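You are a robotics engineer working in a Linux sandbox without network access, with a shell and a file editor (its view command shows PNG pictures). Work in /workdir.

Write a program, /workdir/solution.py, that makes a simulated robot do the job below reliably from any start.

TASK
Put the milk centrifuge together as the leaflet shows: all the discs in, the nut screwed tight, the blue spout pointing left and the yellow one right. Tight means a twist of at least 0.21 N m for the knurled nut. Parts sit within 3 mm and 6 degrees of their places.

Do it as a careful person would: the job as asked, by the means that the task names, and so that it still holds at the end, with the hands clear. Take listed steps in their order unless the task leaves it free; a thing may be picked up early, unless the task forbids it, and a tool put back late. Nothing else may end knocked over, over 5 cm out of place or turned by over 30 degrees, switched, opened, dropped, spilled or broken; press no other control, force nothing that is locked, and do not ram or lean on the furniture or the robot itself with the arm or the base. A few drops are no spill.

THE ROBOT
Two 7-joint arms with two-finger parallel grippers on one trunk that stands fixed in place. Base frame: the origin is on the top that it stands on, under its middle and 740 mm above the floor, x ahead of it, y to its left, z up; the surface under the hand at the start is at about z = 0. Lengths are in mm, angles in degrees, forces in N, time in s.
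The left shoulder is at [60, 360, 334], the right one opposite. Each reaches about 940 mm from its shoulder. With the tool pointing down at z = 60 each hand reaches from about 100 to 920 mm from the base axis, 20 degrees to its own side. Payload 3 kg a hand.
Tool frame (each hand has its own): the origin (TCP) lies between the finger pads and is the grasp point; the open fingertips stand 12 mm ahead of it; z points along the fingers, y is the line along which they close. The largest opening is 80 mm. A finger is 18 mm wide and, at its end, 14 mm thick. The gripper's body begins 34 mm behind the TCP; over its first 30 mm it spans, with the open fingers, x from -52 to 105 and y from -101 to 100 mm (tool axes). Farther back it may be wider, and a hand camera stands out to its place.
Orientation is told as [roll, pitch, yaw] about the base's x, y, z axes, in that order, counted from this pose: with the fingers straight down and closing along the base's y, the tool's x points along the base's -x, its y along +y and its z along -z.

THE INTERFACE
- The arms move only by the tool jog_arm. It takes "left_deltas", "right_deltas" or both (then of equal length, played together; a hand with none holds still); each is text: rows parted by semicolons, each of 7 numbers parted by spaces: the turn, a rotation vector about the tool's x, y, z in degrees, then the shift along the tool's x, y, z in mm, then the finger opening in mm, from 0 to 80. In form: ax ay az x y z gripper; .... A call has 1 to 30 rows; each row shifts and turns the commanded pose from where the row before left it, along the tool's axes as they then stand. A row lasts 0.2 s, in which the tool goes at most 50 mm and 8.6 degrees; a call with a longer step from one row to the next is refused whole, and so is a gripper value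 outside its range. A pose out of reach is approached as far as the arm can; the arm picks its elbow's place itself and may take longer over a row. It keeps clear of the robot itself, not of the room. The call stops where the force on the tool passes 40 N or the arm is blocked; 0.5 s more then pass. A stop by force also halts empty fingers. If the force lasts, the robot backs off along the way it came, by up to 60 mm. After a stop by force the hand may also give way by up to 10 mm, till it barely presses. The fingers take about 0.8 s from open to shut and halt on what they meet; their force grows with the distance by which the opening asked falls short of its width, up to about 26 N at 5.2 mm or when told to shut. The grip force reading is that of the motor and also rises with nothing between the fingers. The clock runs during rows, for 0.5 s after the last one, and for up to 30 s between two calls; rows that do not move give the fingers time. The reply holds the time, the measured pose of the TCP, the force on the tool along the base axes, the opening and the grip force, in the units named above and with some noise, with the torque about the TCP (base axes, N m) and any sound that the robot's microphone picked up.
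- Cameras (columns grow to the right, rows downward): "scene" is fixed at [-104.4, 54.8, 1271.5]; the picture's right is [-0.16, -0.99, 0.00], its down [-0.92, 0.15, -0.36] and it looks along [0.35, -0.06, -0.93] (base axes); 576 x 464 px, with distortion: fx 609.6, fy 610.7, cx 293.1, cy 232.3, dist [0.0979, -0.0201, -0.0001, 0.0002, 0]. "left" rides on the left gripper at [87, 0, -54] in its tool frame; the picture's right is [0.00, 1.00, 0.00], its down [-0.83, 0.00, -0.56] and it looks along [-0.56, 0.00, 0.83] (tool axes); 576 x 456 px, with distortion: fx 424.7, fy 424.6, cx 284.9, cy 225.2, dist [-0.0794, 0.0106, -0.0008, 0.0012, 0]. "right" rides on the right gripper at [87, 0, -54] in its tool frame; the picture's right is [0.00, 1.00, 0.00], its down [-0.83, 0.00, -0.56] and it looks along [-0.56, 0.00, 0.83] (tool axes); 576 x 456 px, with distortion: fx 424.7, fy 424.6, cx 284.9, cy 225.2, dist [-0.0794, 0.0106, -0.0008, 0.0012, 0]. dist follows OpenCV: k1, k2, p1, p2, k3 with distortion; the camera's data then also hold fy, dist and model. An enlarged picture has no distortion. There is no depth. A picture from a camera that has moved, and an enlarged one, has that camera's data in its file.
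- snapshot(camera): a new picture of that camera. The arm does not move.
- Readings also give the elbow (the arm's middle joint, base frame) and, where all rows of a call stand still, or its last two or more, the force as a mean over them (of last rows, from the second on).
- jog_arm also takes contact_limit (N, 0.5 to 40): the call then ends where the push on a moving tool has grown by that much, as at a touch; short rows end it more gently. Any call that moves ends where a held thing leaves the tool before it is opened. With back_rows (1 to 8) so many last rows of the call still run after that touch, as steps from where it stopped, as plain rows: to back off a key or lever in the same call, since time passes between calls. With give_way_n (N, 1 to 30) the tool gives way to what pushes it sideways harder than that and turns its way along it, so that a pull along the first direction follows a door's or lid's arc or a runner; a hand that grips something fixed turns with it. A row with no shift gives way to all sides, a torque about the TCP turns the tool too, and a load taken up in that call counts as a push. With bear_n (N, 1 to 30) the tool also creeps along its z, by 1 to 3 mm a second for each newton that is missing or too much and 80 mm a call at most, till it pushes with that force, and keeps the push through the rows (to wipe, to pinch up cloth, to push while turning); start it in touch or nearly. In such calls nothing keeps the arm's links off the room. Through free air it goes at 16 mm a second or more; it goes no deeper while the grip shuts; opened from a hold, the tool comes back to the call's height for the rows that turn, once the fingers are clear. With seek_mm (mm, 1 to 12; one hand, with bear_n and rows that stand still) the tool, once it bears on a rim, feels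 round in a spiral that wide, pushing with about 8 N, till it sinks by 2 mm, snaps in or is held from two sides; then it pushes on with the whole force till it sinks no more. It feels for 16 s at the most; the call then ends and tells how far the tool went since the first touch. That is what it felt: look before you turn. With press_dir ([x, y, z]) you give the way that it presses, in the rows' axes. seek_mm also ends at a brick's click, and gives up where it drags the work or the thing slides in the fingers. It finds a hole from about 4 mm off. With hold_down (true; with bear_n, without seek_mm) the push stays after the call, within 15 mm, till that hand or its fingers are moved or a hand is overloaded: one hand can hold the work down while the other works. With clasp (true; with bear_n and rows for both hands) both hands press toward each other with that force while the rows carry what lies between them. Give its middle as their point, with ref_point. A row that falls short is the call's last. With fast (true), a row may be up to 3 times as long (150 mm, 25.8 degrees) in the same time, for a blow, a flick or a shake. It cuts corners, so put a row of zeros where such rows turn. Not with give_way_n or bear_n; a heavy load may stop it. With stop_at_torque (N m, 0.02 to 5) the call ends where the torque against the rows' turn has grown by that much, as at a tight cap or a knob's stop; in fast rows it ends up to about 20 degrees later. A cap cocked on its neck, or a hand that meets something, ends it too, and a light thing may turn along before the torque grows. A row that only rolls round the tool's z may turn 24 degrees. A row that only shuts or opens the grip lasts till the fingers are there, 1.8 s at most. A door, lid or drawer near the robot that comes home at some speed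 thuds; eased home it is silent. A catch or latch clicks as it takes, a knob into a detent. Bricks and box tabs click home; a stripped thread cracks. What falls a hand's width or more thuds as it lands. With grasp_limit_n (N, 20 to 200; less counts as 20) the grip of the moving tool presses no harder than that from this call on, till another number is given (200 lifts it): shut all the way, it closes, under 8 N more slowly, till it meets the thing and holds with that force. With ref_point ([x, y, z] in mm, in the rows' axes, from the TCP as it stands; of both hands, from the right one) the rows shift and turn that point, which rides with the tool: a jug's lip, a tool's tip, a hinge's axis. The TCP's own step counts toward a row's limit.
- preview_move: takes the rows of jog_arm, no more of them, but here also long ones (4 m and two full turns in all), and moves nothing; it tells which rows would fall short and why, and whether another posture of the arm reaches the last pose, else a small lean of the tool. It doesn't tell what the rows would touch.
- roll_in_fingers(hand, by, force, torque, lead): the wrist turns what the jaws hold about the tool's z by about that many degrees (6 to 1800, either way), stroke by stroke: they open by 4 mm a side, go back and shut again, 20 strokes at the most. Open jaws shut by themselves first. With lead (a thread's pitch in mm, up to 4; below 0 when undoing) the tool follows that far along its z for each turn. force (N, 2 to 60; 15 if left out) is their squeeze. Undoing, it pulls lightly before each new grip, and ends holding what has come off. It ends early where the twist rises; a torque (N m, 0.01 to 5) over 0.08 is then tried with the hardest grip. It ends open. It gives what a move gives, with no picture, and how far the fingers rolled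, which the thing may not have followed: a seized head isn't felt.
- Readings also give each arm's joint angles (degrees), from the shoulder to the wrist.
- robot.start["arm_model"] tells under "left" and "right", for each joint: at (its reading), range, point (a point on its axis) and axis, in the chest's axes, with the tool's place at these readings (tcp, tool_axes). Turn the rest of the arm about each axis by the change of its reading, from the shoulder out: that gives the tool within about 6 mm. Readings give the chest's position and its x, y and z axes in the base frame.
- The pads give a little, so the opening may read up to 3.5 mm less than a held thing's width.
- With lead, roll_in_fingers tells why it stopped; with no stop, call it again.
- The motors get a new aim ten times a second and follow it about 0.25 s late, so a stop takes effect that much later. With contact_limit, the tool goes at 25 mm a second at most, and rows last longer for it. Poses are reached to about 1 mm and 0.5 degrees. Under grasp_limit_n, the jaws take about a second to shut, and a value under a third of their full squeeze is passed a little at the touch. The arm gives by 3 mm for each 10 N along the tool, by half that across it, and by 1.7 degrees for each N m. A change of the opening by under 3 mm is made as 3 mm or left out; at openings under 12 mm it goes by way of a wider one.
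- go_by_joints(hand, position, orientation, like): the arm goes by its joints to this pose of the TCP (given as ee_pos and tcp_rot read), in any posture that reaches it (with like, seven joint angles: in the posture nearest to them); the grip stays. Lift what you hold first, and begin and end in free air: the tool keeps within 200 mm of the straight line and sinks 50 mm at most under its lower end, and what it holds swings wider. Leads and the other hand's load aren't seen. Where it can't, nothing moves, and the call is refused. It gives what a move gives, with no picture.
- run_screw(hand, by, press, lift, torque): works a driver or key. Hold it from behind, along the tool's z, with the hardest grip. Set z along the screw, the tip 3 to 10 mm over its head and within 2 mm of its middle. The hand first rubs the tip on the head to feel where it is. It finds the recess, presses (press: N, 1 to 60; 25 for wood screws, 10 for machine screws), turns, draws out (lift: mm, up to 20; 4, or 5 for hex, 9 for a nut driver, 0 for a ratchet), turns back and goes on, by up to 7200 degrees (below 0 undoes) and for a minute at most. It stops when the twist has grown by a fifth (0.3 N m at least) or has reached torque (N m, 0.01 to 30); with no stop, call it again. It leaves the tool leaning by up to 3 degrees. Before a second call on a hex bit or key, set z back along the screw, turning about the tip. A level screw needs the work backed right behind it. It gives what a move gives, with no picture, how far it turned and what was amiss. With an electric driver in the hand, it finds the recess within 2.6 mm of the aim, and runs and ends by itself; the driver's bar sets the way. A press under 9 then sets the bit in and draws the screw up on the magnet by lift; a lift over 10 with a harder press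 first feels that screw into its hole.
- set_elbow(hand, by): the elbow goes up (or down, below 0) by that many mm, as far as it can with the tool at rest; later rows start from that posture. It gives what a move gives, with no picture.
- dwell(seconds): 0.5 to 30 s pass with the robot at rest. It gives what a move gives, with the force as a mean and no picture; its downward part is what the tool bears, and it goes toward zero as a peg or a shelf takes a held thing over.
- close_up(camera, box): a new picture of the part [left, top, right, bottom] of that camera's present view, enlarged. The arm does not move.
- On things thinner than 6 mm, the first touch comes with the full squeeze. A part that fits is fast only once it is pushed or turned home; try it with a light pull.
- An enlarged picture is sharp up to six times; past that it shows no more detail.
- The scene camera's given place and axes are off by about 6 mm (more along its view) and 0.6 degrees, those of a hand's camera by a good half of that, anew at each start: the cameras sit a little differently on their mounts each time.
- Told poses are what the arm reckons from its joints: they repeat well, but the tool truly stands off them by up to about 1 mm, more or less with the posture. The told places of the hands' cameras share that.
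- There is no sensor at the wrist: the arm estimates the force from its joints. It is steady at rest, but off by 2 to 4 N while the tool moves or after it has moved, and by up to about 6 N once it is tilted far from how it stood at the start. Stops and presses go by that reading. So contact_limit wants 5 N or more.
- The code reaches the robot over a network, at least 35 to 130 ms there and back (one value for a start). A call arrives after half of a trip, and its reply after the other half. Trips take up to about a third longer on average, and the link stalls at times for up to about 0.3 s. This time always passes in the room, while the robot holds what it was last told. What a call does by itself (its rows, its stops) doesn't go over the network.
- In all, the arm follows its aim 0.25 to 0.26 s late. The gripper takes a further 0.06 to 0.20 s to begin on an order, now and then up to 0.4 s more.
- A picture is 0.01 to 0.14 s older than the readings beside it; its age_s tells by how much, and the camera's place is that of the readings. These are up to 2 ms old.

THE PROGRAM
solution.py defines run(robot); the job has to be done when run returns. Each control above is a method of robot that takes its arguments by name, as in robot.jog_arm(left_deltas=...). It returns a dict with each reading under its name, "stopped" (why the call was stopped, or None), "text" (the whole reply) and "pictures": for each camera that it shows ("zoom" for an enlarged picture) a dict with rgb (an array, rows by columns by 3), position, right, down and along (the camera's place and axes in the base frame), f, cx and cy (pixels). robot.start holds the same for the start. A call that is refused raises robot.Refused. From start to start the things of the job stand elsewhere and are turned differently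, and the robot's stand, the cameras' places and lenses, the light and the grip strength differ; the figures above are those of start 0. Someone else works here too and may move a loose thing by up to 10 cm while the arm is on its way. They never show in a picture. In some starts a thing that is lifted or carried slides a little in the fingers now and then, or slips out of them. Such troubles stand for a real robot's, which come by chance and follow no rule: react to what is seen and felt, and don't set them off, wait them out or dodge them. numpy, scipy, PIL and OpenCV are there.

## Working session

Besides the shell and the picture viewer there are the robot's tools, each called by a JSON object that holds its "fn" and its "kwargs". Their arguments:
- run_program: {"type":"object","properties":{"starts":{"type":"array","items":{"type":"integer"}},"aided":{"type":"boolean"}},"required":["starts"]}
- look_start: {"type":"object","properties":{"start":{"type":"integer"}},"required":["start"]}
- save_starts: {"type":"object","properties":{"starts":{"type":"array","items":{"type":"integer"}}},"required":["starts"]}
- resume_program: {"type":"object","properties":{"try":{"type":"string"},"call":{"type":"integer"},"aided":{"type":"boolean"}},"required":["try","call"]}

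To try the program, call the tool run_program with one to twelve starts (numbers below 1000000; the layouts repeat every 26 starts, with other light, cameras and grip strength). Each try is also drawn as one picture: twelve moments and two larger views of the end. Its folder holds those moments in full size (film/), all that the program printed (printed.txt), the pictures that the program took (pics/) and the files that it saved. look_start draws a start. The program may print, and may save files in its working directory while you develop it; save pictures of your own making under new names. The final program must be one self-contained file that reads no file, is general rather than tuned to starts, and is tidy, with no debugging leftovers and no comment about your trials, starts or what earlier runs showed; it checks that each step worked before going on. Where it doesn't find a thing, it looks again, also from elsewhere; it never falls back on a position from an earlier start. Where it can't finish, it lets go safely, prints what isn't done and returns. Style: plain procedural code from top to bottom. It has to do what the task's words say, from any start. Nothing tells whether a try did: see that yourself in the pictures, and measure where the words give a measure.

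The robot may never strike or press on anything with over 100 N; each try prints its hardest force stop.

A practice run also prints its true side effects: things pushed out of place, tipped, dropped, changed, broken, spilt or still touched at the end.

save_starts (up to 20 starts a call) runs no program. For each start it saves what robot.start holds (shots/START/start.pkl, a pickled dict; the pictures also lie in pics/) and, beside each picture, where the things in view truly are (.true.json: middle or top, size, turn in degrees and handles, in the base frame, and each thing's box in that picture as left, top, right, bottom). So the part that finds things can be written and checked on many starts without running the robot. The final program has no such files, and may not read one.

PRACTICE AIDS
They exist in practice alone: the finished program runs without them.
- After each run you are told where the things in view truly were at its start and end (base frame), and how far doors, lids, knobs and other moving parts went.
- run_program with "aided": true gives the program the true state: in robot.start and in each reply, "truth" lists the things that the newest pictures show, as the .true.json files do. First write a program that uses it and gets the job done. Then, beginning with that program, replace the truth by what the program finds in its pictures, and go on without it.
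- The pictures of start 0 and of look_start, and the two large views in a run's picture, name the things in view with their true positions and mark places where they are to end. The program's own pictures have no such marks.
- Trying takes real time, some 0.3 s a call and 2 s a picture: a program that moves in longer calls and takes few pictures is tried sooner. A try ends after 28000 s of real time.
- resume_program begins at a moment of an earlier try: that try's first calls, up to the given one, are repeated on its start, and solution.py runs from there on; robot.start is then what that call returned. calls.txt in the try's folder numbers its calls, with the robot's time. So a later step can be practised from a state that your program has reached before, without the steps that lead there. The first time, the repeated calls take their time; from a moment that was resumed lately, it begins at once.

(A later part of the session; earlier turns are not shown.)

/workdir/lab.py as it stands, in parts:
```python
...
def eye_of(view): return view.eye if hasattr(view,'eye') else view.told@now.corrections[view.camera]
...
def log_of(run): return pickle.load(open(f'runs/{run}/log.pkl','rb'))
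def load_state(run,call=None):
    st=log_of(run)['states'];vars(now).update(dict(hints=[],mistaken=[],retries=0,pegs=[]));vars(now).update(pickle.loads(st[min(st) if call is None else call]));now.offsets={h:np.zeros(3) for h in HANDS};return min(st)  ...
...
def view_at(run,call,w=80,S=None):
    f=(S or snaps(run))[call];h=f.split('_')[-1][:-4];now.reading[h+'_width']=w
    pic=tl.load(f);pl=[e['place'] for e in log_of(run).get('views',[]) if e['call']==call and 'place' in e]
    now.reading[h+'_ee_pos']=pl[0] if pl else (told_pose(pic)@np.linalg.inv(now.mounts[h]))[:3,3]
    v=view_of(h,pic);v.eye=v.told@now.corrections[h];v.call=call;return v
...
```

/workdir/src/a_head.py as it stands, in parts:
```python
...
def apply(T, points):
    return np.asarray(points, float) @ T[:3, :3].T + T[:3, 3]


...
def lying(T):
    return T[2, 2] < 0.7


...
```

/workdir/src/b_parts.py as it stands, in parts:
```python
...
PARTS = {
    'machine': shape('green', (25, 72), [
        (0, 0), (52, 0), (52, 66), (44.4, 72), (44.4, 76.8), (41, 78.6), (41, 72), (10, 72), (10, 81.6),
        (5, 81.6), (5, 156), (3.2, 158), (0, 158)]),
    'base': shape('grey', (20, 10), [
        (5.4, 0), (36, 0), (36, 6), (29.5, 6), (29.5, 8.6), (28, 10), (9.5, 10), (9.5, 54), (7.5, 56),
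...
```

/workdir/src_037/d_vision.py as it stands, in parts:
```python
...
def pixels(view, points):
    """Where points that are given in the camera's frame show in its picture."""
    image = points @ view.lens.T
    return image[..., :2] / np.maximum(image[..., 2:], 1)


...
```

```bash
cd /workdir; for s in 52 53 56; do echo "#### $s"; grep -E "=====|LAID|RIGHTED|SETBACK|STOPPED|SOUND|Error|Traceback|search" runs/041_start$s/notes.txt | sed 's/array//g' | cut -c1-235; done
```

```text
#### 52
38|53|110 ===== disc 180
86|165|256 search [402.6 378.5] ['disc'] 1 [('disc', ([460.3, 462.3,   2.5]), 23, 0.59), ('disc', ([458.5, 460.6,  15. ]), 179, 0.46)]
86|165|256 LAID disc 180 calls 82 86 [459.6 460.8  13.4] [   0.   -0. -100.] found [(([458.5, 460.6,  15. ]), ([  -2.4,    0.8, -100. ]), 0.46)] []
124|246|398 RIGHTED disc True
124|246|398 ===== base 119
166|318|514 search [414.4 385.8] ['base'] 1 [('base', ([461. , 485. ,  29.9]), 119, 0.39), ('base', ([460.9, 483.9,  34.2]), 119, 0.35)]
166|318|514 LAID base 119 calls 162 166 [459.7 484.2  34.5] [  0.  -87.5 -48.5] found [(([460.9, 483.9,  34.2]), ([ -1.9, -87.4, -48.5]), 0.35)] [('bowl base', [461.0, 459.0, 21.0], 120)]
203|393|645 RIGHTED base True
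203|393|645 ===== hood 90
250|472|772 search [654.6 209.5] ['hood'] 1 [('hood', ([643.5, 208.8,  35.6]), 89, 0.32), ('hood', ([643.7, 208.9,  35.2]), 89, 0.34)]
250|472|772 LAID hood 90 calls 243 250 [642.1 207.2  36. ] [-86.6  50.    0. ] found [(([643.7, 208.9,  35.2]), ([-87.2,  49. ,   1.6]), 0.34)] [('bowl hood', [621.0, 221.0, 36.0], 90)]
290|555|896 RIGHTED hood True
290|555|896 ===== nut 90
308|576|918 SETBACK nut no reverse grip
317|590|935 ===== blue spout 180
361|675|1068 search [ 297.  -623.7] ['blue spout'] 1 [('blue spout', ([ 378.2, -641. ,   49.3]), 178, 0.46), ('blue spout', ([ 380.8, -640.8,    0. ]), 0, 0.33)]
361|675|1068 LAID blue spout 180 calls 357 361 [ 380.2 -640.3   50.7] [   0.    0. -100.] found [(([ 380.8, -640.8,    0. ]), ([  0.,   0., 100.]), 0.33)] [('skim milk spout', [356.0, -628.0, 26.0], 180)]
361|675|1068 RIGHTED blue spout False
361|675|1068 ===== chamber 90
404|754|1170 search [ 335.2 -318.3] ['chamber'] 1 [('chamber', ([ 300. , -338.5,   47.9]), 90, 0.49), ('chamber', ([ 338.9, -315.6,   47. ]), 90, 0.45)]
404|754|1170 LAID chamber 90 calls 398 404 [ 337.9 -310.1   48.6] [-86.6 -50.    0. ] found [(([ 338.9, -315.6,   47. ]), ([-86.4, -50.4,   0.5]), 0.45)] [('float chamber', [322.0, -326.0, 48.0], 90)]
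447|837|1287 RIGHTED chamber True
#### 53
38|55|112 ===== cone 108
83|158|258 search [413.8 401.5] ['cone'] 1 [('cone', ([404.7, 359.5,  25.9]), 108, 0.37), ('cone', ([405.1, 359.4,  26.2]), 108, 0.29)]
83|158|258 LAID cone 108 calls 77 83 [411.2 361.8  27.1] [-47.6  82.4 -30.9] found [(([405.1, 359.4,  26.2]), ([-41.9,  85.5, -30.4]), 0.29)] [('feed cone', [396.0, 379.0, 20.0], 109)]
125|240|398 RIGHTED cone True
125|240|398 ===== brass disc 180
167|312|530 search [ 533.3 -186.2] ['brass disc'] 1 [('brass disc', ([ 520.1, -179.5,    1. ]), 3, 0.53), ('brass disc', ([ 519. , -179.5,   21.1]), 180, 0.44)]
167|312|530 LAID brass disc 180 calls 163 167 [ 520.1 -178.9   22. ] [  -0.    0. -100.] found [(([ 519. , -179.5,   21.1]), ([   0.6,    0.5, -100. ]), 0.44)] [('brass top disc', [519.0, -180.0, 11.0], 180)]
206|395|680 RIGHTED brass disc True
206|395|680 ===== hood 180
250|472|834 search [ 338.5 -606.9] ['hood'] 1 [('hood', ([ 359.3, -579.1,   53.2]), 178, 0.67), ('hood', ([ 359.8, -579.1,   51.4]), 180, 0.53)]
250|472|834 LAID hood 180 calls 246 250 [ 360.4 -578.7   52. ] [  -0.    0. -100.] found [(([ 359.8, -579.1,   51.4]), ([   0.3,    0.3, -100. ]), 0.53)] [('bowl hood', [360.0, -580.0, 26.0], 180)]
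291|559|964 RIGHTED hood True
291|559|964 ===== float 90
336|631|1077 search [ 396.2 -547.8] ['float'] 1 [('float', ([ 355.6, -588.6,   24.3]), 90, 0.24), ('float', ([ 370. , -581.4,   25.2]), 90, 0.33)]
336|631|1077 LAID float 90 calls 332 336 [ 352.6 -582.9   24.8] [86.6 50.   0. ] found [(([ 370. , -581.4,   25.2]), ([-86.9, -49.6,   0.2]), 0.33)] [('red float', [363.0, -586.0, 25.0], 90)]
376|712|1210 RIGHTED float True
376|712|1210 ===== yellow spout 90
400|742|1263 SETBACK yellow spout the right arm finds no way
415|795|1336 ===== nut 180
466|886|1471 search [602.3 353.2] ['nut'] 1 [('nut', ([621.5, 460.4,   0. ]), 0, 0.49), ('nut', ([621.3, 460.6,   0. ]), 0, 0.39)]
466|886|1471 LAID nut 180 calls 462 466 [620.2 461.1  14. ] [   0.   -0. -100.] found [(([621.3, 460.6,   0. ]), ([  0.,   0., 100.]), 0.39)] []
466|886|1471 RIGHTED nut False
#### 56
38|54|109 ===== cone 180
84|161|247 search [424.6 210.2] ['cone'] 1 [('cone', ([500.6, 189.8,  45.3]), 180, 0.52), ('cone', ([500.3, 189.9,  46.6]), 179, 0.48)]
84|161|247 LAID cone 180 calls 78 84 [499.7 189.8  47.5] [  -0.   -0. -100.] found [(([500.3, 189.9,  46.6]), ([   1.2,    0. , -100. ]), 0.48)] []
123|245|393 RIGHTED cone True
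123|245|393 ===== brass disc 120
170|323|524 search [482.9 482.6] ['brass disc'] 1 [('brass disc', ([511.6, 457.1,  25.9]), 118, 0.32), ('brass disc', ([511.6, 456.6,  24.9]), 118, 0.35)]
170|323|524 LAID brass disc 120 calls 166 170 [514.9 458.1  26.6] [ 43.3 -75.  -50. ] found [(([511.6, 456.6,  24.9]), ([ 51.2, -71.7, -47.2]), 0.35)] [('brass top disc', [517.0, 449.0, 21.0], 119)]
209|400|659 RIGHTED brass disc True
209|400|659 ===== hood 124
258|485|793 search [513.4 363.3] ['hood'] 1 [('hood', ([488.2, 347.9,  53.6]), 178, 0.65), ('hood', ([487.8, 348. ,  51.9]), 180, 0.51)]
258|485|793 LAID hood 124 calls 252 258 [509.9 311.2  46.8] [-41.5  71.8 -55.9] found [(([487.8, 348. ,  51.9]), ([   0.5,    0.4, -100. ]), 0.51)] [('bowl hood', [488.0, 348.0, 26.0], 180)]
298|572|948 RIGHTED hood True
298|572|948 ===== blue spout 90
348|659|1066 search [ 249.5 -652.4] ['blue spout'] 1 [('blue spout', ([ 214.7, -621.2,   49.3]), 90, 0.27), ('blue spout', ([ 215. , -620.6,   46.9]), 89, 0.46)]
348|659|1066 LAID blue spout 90 calls 342 348 [ 217.2 -623.    48.4] [86.6 50.   0. ] found [(([ 215. , -620.6,   46.9]), ([86.1, 50.8,  1.6]), 0.46)] [('skim milk spout', [223.0, -586.0, 38.0], 90)]
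388|734|1169 RIGHTED blue spout True
388|734|1169 ===== yellow spout 180
435|821|1308 search [ 373. -268.] ['yellow spout'] 1 [('yellow spout', ([ 358.8, -311.7,   30.7]), 179, 0.59), ('yellow spout', ([ 359.3, -311.8,   35.7]), 178, 0.46)]
435|821|1308 LAID yellow spout 180 calls 431 435 [ 359.7 -310.7   36.7] [   0.    0. -100.] found [(([ 359.3, -311.8,   35.7]), ([  -2.8,    0.8, -100. ]), 0.46)] [('cream spout', [346.0, -287.0, 19.0], 180)]
477|934|1499 RIGHTED yellow spout True
477|934|1499 ===== chamber 180
523|1016|1621 search [ 406.5 -156.4] ['chamber'] 1 [('chamber', ([ 438.9, -192.3,    0. ]), 0, 0.29)]
527|1033|1641 search [ 536.5 -156.4] ['chamber'] 1 [('chamber', ([437.2, -37.4,  53.2]), 99, 0.29)]
529|1039|1651 search [ 536.5 -156.4] ['chamber'] 1 [('chamber', ([ 439.1, -191.9,    0. ]), 0, 0.26)]
534|1054|1669 search [406.5 -26.4] ['chamber'] 1 [('chamber', ([499.9, 127.6,  57.2]), 98, 0.27)]
537|1064|1682 search [406.5 -26.4] ['chamber'] 1 [('chamber', ([ 440. , -190.6,    0. ]), 0, 0.26), ('chamber', ([ 440. , -190.7,    0. ]), 0, 0.23)]
537|1064|1682 LAID chamber 180 calls 517 537 [ 440.2 -191.1   40.7] [  -0.    0. -100.] found [(([ 440. , -190.7,    0. ]), ([  0.,   0., 100.]), 0.23)] [('float chamber', [440.0, -190.0, 21.0], 180)]
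537|1064|1682 RIGHTED chamber False
537|1064|1682 ===== float 180
585|1148|1799 search [558.7 416.4] ['float'] 1 [('float', ([499.4, 368.2,   9.7]), 16, 0.31), ('float', ([500.4, 368.9,   0. ]), 0, 0.36)]
585|1148|1799 LAID float 180 calls 581 585 [500.4 369.2  16. ] [  -0.    0. -100.] found [(([500.4, 368.9,   0. ]), ([  0.,   0., 100.]), 0.36)] []
585|1148|1799 RIGHTED float False
```

```bash
cd /workdir; cat > t58.py <<'E'
from lab import *
rows=[]
for run,names in (('041_start52',[('blue spout',180)]),('041_start56',[('yellow spout',180),('chamber',180),('float',180)]),('041_start53',[('nut',180)])):
    L=log_of(run);W={e['call']:e['width'] for e in L['views']};load_state(run)
    for name,tilt in names:
        e=[e for e in L['log'] if e.get('laid')==name and e['tilt']==tilt][0]
        cs=[c for c in W if e['calls'][0]<c<=e['calls'][1]];v=view_at(run,cs[1],W[cs[1]])
        up=[x for x in L['log'] if x.get('name')==name and 'camera' in x and x['call']<e['calls'][0] and not lying(x['pose'])][0]
        u=view_at(run,up['call'],W[up['call']]);col=[]
        for view,T in ((u,up['pose']),(v,e['pose'])):
            p=pixels(view,apply(np.linalg.inv(eye_of(view))@T,PARTS[name].skin));lo,hi=p.min(0),p.max(0);c=(lo+hi)/2;h=(hi-lo).max()/2+8
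            M=np.array([[200/h,0,200-200/h*c[0]],[0,200/h,200-200/h*c[1]]]);col.append(cv2.warpAffine(np.clip(view.rgb*1.2,0,255).astype(np.uint8),M,(400,400),flags=cv2.INTER_CUBIC))
        rows.append(np.vstack(col))
Image.fromarray(np.hstack(rows)).save('v/s.png')
E
python3 t58.py; sed -n '/===== yellow spout 90/,/===== nut/p' runs/041_start53/notes.txt | cut -c1-200 | tail -22
```

```text
376|712|1210 ===== yellow spout 90
380|719|1216    review nut 0.40 0.68
380|719|1217    review yellow spout 0.50 0.71
380|719|1217 plan yellow spout right [  33.3   30.5  -79.4  156.7 -154.1  -25.1   81. ] pitch 20 span 3.40 51.32 57.73
388|730|1226 measured yellow spout [ 156.4 -497.1    0.4] [1.1 0.5 0.4] tilt 0.24 0.47
388|730|1226    level [ 156.5 -496.9    0.1] 0.45
390|732|1228 measured yellow spout [ 156.4 -497.1    0.3] [-0.1 -0.2  0.2] tilt 0.26 0.44
390|732|1228    level [ 156.5 -496.9    0.1] 0.41
395|738|1232    lower  0.54
395|738|1232 down [-0.  -0.2  0.5] [0.7, 0.1, 1.1]
396|739|1234 shut 3.20 41.10 [0.6, -0.9, 1.4]
397|739|1235 gripped [-14.1  45.1  34.4] [-1.7 -3.  -0.2] 0.11 free [3.2 1.5 0.6] [ 0.8  0.3 -2.4] 0.54
400|742|1240 in hand yellow spout same 0.54 slid 0.53 [-0.1 -0.  -0. ] [ 0.1 -0.1 -0. ] 3.20 of 0.54
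400|742|1240 options 1 [-5]
400|742|1243 meeting 38.46 [ 471.8 -160.4  238.2] [  2.9   8.6   8.6 125.   35.9  81.2 -64. ] [ 3.6 26.1 27.2 99.5 50.8 87.7 16. ] [-20.8 -43.3  18.4]
400|742|1263 SETBACK yellow spout the right arm finds no way
401|765|1297 aside yellow spout [ 380.  -639.1   -0. ] 150.00 82.37 [ -48.4  -12.6   55.9  -22.2  157.7   77.6 -115.7]
402|775|1308 refused right [  40.4   28.7  -96.4  149.2 -151.7  -26.5   33.8] [ 46.5  24.1 -88.  130.  -56.9 -12.5  12. ]
403|777|1310 refused right [  43.5   27.1  -92.5  140.  -102.6  -20.1   21.5] [ 46.5  24.1 -88.  130.  -56.9 -12.5  12. ]
409|786|1325 in hand yellow spout same 0.46 slid 0.48 [-0.2 -0.2  0.2] [ 0.3 -0.1  0.1] 3.20 of 0.54
412|791|1332    lower stopped in row 8 (right hand): the force on the tool changed 3.26
415|795|1336 ===== nut 180
```

View /workdir/v/s.png

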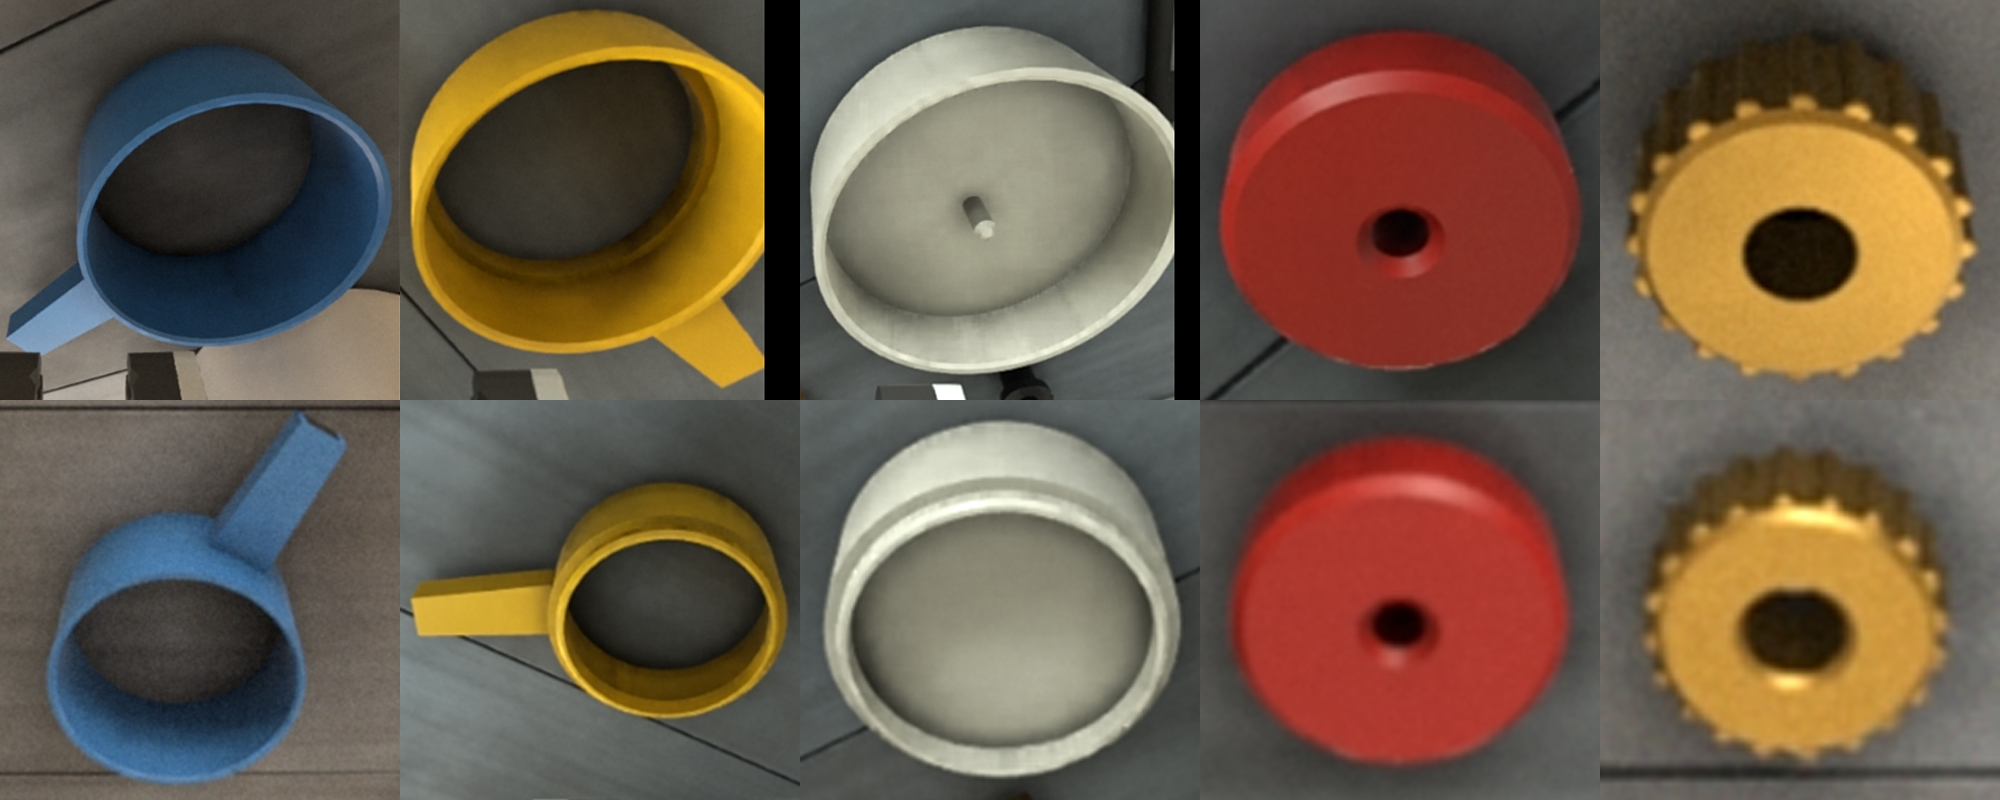

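```bash
cd /workdir; ls src; wc -l src/*; cat src/a_head.py src/b_parts.py
```

```text
a_head.py
b_parts.py
c_arm.py
d_vision.py
e_survey.py
f_motion.py
g_task.py
h_pick.py
i_place.py
z_dev.py
   90 src/a_head.py
  148 src/b_parts.py
  220 src/c_arm.py
  154 src/d_vision.py
  203 src/e_survey.py
  181 src/f_motion.py
  145 src/g_task.py
  524 src/h_pick.py
  377 src/i_place.py
  104 src/z_dev.py
 2146 total
"""Puts the milk centrifuge together.

The hand cameras are calibrated on the bolted-down machine, the table is surveyed, and then each
part in turn is measured from close by, picked up, measured again in the fingers, lowered onto
the machine by touch and checked where it sits. Lengths are in mm, angles in degrees.
"""
from contextlib import suppress
from itertools import product
from types import SimpleNamespace as Record

import cv2
import numpy as np
from scipy.spatial.transform import Rotation

HANDS = ('left', 'right')
OTHER = {'left': 'right', 'right': 'left'}
X, Y, Z = np.eye(3)

# What the program knows at the moment; run() fills it.
now = Record()


# ---------------------------------------------------------------- geometry

def turn(axis, degrees):
    """Rotation matrices about a base axis (0, 1 or 2)."""
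    a = np.radians(np.asarray(degrees, float))
    i, j = (axis + 1) % 3, (axis + 2) % 3
    R = np.zeros(a.shape + (3, 3))
    R[..., axis, axis] = 1
    R[..., i, i] = R[..., j, j] = np.cos(a)
    R[..., j, i] = np.sin(a)
    R[..., i, j] = -np.sin(a)
    return R


def spin(vector):
    return Rotation.from_rotvec(vector, degrees=True).as_matrix()


def spin_of(R):
    return Rotation.from_matrix(R).as_rotvec(degrees=True)


def pose(place, R=np.eye(3)):
    T = np.eye(4)
    T[:3, :3], T[:3, 3] = R, place
    return T


def apply(T, points):
    return np.asarray(points, float) @ T[:3, :3].T + T[:3, 3]


def raised(T, height):
    return pose(T[:3, 3] + height * Z, T[:3, :3])


def heading(degrees):
    return turn(2, degrees)[..., 0]


def yaw_of(T):
    return np.degrees(np.arctan2(T[1, 0], T[0, 0]))


def tilt_of(T):
    return np.degrees(np.arccos(min(T[2, 2], 1.0)))


def lying(T):
    return T[2, 2] < 0.7


def wrap(degrees, period=360):
    return (degrees + period / 2) % period - period / 2


def length(v):
    return np.linalg.norm(v, axis=-1)


def unit(v):
    return v / (length(v)[..., None] + 1e-12)


def apart(A, B):
    """The level distance between two poses."""
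    return length(A[:2, 3] - B[:2, 3])



# ---------------------------------------------------------------- the parts

CORNERS = np.array([(x, y, z) for x in (-1, 1) for y in (-1, 1) for z in (-1, 1)], float)
BAR_EDGES = np.array([(a, b) for a in range(8) for b in range(a) if length(CORNERS[a] - CORNERS[b]) == 2])


def bar(middle, slope, half, taper=0.0, coat=0.0):
    """A spout, handle or sheet that runs along x: a box, with a coat that rounds it off."""
    T, corners = pose(middle, turn(1, slope)), CORNERS * half
    corners[:, 1] -= taper * CORNERS[:, 0] * CORNERS[:, 1]
    return Record(pose=T, half=np.array(half), taper=taper, coat=coat, corners=apply(T, corners))


def shape(colour, patch, profile, bars=()):
    """A turned part, from its section as (radius, height) corners.

    Its colour shows from above on the patch: a circle (radius, height), or else some points.
    """
    profile, patch = np.array(profile, float), np.array(patch, float)
    if patch.ndim == 1:
        patch = patch[0] * heading(np.arange(0, 360, 45)) + patch[1] * Z
    radius, height = profile.max(0)
    solid = np.zeros((int(height * 4) + 4, int(radius * 4) + 4), np.uint8)
    cv2.fillPoly(solid, [np.round(profile * 4 + (0, 1)).astype(np.int32)], 1)
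    skin = np.vstack([r * heading(np.arange(0, 360, 15)) + z * Z for r, z in profile] + [b.corners for b in bars])
    return Record(colour=colour, patch=patch, profile=profile, bars=bars, radius=radius, height=height, skin=skin,
                  solid=cv2.erode(solid, np.ones((3, 3))) > 0)


SPOUT = bar((75, 0, 23.5), 6, (28, 10.9, 6.8), 1.4)
PARTS = {
    'machine': shape('green', (25, 72), [
        (0, 0), (52, 0), (52, 66), (44.4, 72), (44.4, 76.8), (41, 78.6), (41, 72), (10, 72), (10, 81.6),
        (5, 81.6), (5, 156), (3.2, 158), (0, 158)]),
    'base': shape('grey', (20, 10), [
        (5.4, 0), (36, 0), (36, 6), (29.5, 6), (29.5, 8.6), (28, 10), (9.5, 10), (9.5, 54), (7.5, 56),
        (5.4, 56)]),
    'ring': shape('red', (32.7, 8), [(30, 1), (35.5, 1), (35.5, 7.3), (30.2, 7.3)]),
    'cone': shape('black', (21, 9), [
        (10, 0), (28, 0), (28, 1.6), (17, 12.8), (13.2, 12.8), (13.2, 46), (11.6, 47.5), (10, 47.5)]),
    'disc': shape('grey', (20, 11), [(29, 0), (29, 2.4), (18, 13.4), (13.6, 13.4), (13.6, 11), (17, 11)]),
    'brass disc': shape('gold', (23, 9), [
        (29, 0), (29, 2.6), (18, 13.6), (18, 22), (13.6, 22), (13.6, 11), (17, 11)]),
    'hood': shape('grey', (14, 52), [
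        (5.4, 40), (36, 0), (36, 30), (22, 42), (22, 51), (20.8, 52), (5.4, 52)]),
    'nut': shape('gold', (10, 14), [(5.2, 0), (15.5, 0), (14.6, 12.9), (13.65, 14), (5.3, 14), (5.1, 13.9)]),
    'blue spout': shape('blue', (47, 52), [
        (45.4, -1), (48.6, -1), (48.6, 50.5), (46.4, 50.7), (45.4, 49.2)], [SPOUT]),
    'yellow spout': shape('gold', (47, 38), [
        (41.4, -1), (44.5, -1), (44.5, 4.6), (48.6, 4.6), (48.6, 36.5), (46.4, 36.7), (45.4, 35.2), (45.4, 8),
        (41.4, 8)], [SPOUT]),
    'chamber': shape('grey', (22, 18), [
        (0, -1), (44.5, -1), (44.5, 4.6), (48.6, 4.6), (48.6, 40.5), (46.4, 40.7), (45.4, 39.2), (45.4, 17),
        (3, 17), (3, 31), (0, 31)]),
    'float': shape('red', (15, 16), [(4, 0), (23, 0), (24.8, 2), (24.8, 14), (22.9, 16), (6, 16), (4, 14)]),
    'tank': shape('grey', (28, 11), [
        (7.5, 0), (44.5, 0), (44.5, 5), (48.2, 5), (48.2, 9), (68.2, 31.2), (75, 72), (71.2, 72), (65, 33.8),
        (44.8, 10.8), (10.8, 10.8), (10.8, 23), (8.7, 23), (7.5, 21)]),
    'tap': shape('dark', [(x, 0, 75) for x in (-16, -8, 8, 16)] + [(0, 0, z) for z in (8, 15, 30, 45, 60)], [
        (0, 0), (6.6, 0), (6.6, 10.5), (10, 10.5), (10, 14.4), (3.7, 14.4), (3.7, 68), (0, 68)],
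                 [bar((0, 0, 74), 0, (18.9, 3.7, 4), coat=3)]),
    'leaflet': shape('grey', (0, 0), [(0, 0), (0, 1)], [bar((69.5, 0, 133.5), -62.5, (150.5, 210, 0.1))]),
}
ORDER = ['base', 'ring', 'cone'] + ['disc'] * 7 + [
    'brass disc', 'hood', 'nut', 'blue spout', 'yellow spout', 'chamber', 'float', 'tank', 'tap']
ON_PEG = 18.3  # the height of a disc's rim while it sits on a peg of the board
LEAD, STROKE, TIGHT = 1.5, 220, 0.3  # the nut's thread, one turn of the wrist, the twist (N m) to be reached
TAP_HOME, TAP_LENGTH = 196, 82
LYING = pose(6.3 * Z, turn(0, 93.5)) @ pose(-75 * Z)  # the tap on its side
# The tilts at which the other parts can come to lie; the ring, the nut and the float have no wrong side up.
TUMBLES = {'base': (119,), 'cone': (108, 180), 'disc': (180,), 'brass disc': (120, 180), 'hood': (90, 124, 180),
           'nut': (90,), 'blue spout': (90, 180), 'yellow spout': (90, 180), 'chamber': (90, 180), 'float': (90,)}

# How a part is held: the fingertips' height over its foot and distance from its axis, the lean of
# the wall there, the width between the pads, and how much wider the fingers come to it.
# Then, on the machine: the height of its foot, and the height where its foot meets the guide.
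FIELDS = ('tips', 'out', 'lean', 'width', 'spare', 'seat', 'entry')
HANDLING = {name: Record(**dict(zip(FIELDS, values))) for name, *values in [
    ('base', 35, 0, 0, 19, 21, 82, 158),
    ('ring', 1.6, 32.75, 0, 5.5, 16, 87.6, 92),
    ('cone', 26, 0, 0, 26.4, 20, 92, 138),
    ('disc', -1.5, 0, 0, 58, 12, 95.2, 139.5),
    ('brass disc', 14.5, 0, 0, 36, 18, 119.5, 139.5),
    ('hood', 43, 0, 0, 44, 18, 96, 118),
    ('nut', 2, 0, 0, 32, 16, 148, 158),
    ('blue spout', 36, 46.9, 0, 3.4, 16, 72, 79),
    ('yellow spout', 23, 46.9, 0, 3.4, 16, 118, 124),
    ('chamber', 27, 46.9, 0, 3.4, 16, 150, 156),
    ('float', 7, 0, 0, 50, 16, 168, 182),
    ('tank', 56, 70.7, 8, 2.6, 17, 186, 192),
    ('tap', 67, 0, 0, 14, 20, 203, 209)]}


def inside(part, points):
    """Which points, given in the part's own frame, lie within it."""
    rows, columns = part.solid.shape
    row = np.clip(points[..., 2] * 4 + 1.5, 0, rows - 1).astype(int)
    column = np.minimum(np.hypot(points[..., 0], points[..., 1]) * 4 + 0.5, columns - 1).astype(int)
    within = part.solid[row, column]
    for piece in part.bars:
        local = apply(np.linalg.inv(piece.pose), points)
        beyond = np.abs(local) + piece.taper * local[..., :1] / piece.half[0] * Y - piece.half
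        within |= length(np.maximum(beyond, 0)) + np.minimum(beyond.max(-1), 0) < piece.coat - 0.3
    return within


def hidden(part, points, eye):
    """Which points the part hides from the eye; all in the part's own frame."""
    middle, size = part.height / 2 * Z, np.hypot(part.radius, part.height / 2)
    size = max([size] + [length(piece.corners - middle).max() + piece.coat for piece in part.bars])
    rays = unit(eye - points)
    first = np.maximum(((middle - points) * rays).sum(-1) - size, 0.8)
    steps = first[:, None] + np.arange(0, 2 * size, 1.3)
    return inside(part, points[:, None] + steps[..., None] * rays[:, None]).any(1)


def outline(part, eye):
    """Points on the edges that the eye sees of a part, and the edges' directions there."""
    points, directions, lines = [], [], []
    for (r, z), (r2, z2) in zip(part.profile, np.roll(part.profile, -1, 0)):
        if r > 0:
            angles = np.linspace(0, 360, int(np.clip(2.2 * r, 16, 72)), endpoint=False)
            points.append(r * heading(angles) + z * Z)
            directions.append(heading(angles + 90))
        if z2 > z + 5 and r > 0:
            cosine = (r + (r - r2) / (z2 - z) * (z - eye[2])) / (length(eye[:2]) + 1e-6)
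            for side in (-1, 1) if abs(cosine) < 1 else ():
                out = heading(np.degrees(np.arctan2(eye[1], eye[0]) + side * np.arccos(cosine)))
                lines.append((r * out + z * Z, r2 * out + z2 * Z))
    for piece in part.bars:
        for a, b in piece.corners[BAR_EDGES]:
            aside = unit(np.cross(a - eye, b - a))
            aside *= piece.coat * np.sign(aside @ (a - piece.pose[:3, 3]))
            lines.append((a + aside, b + aside))
    for a, b in lines:
        count = int(np.clip(length(b - a) / 3, 2, 24))
        points.append(a + (b - a) * ((np.arange(count) + 0.5) / count)[:, None])
        directions.append(np.tile(unit(b - a), (count, 1)))
    points, directions = np.vstack(points), np.vstack(directions)
    seen = ~hidden(part, points, eye)
    if part is PARTS['tap']:
        # Black all over, it shows nothing but its contour.
        rays = unit(points - eye)
        behind, aside = points + 100 * rays, 2 * unit(np.cross(rays, directions))
        seen &= ~(hidden(part, behind + aside, eye) & hidden(part, behind - aside, eye))
    return points[seen], directions[seen]
```

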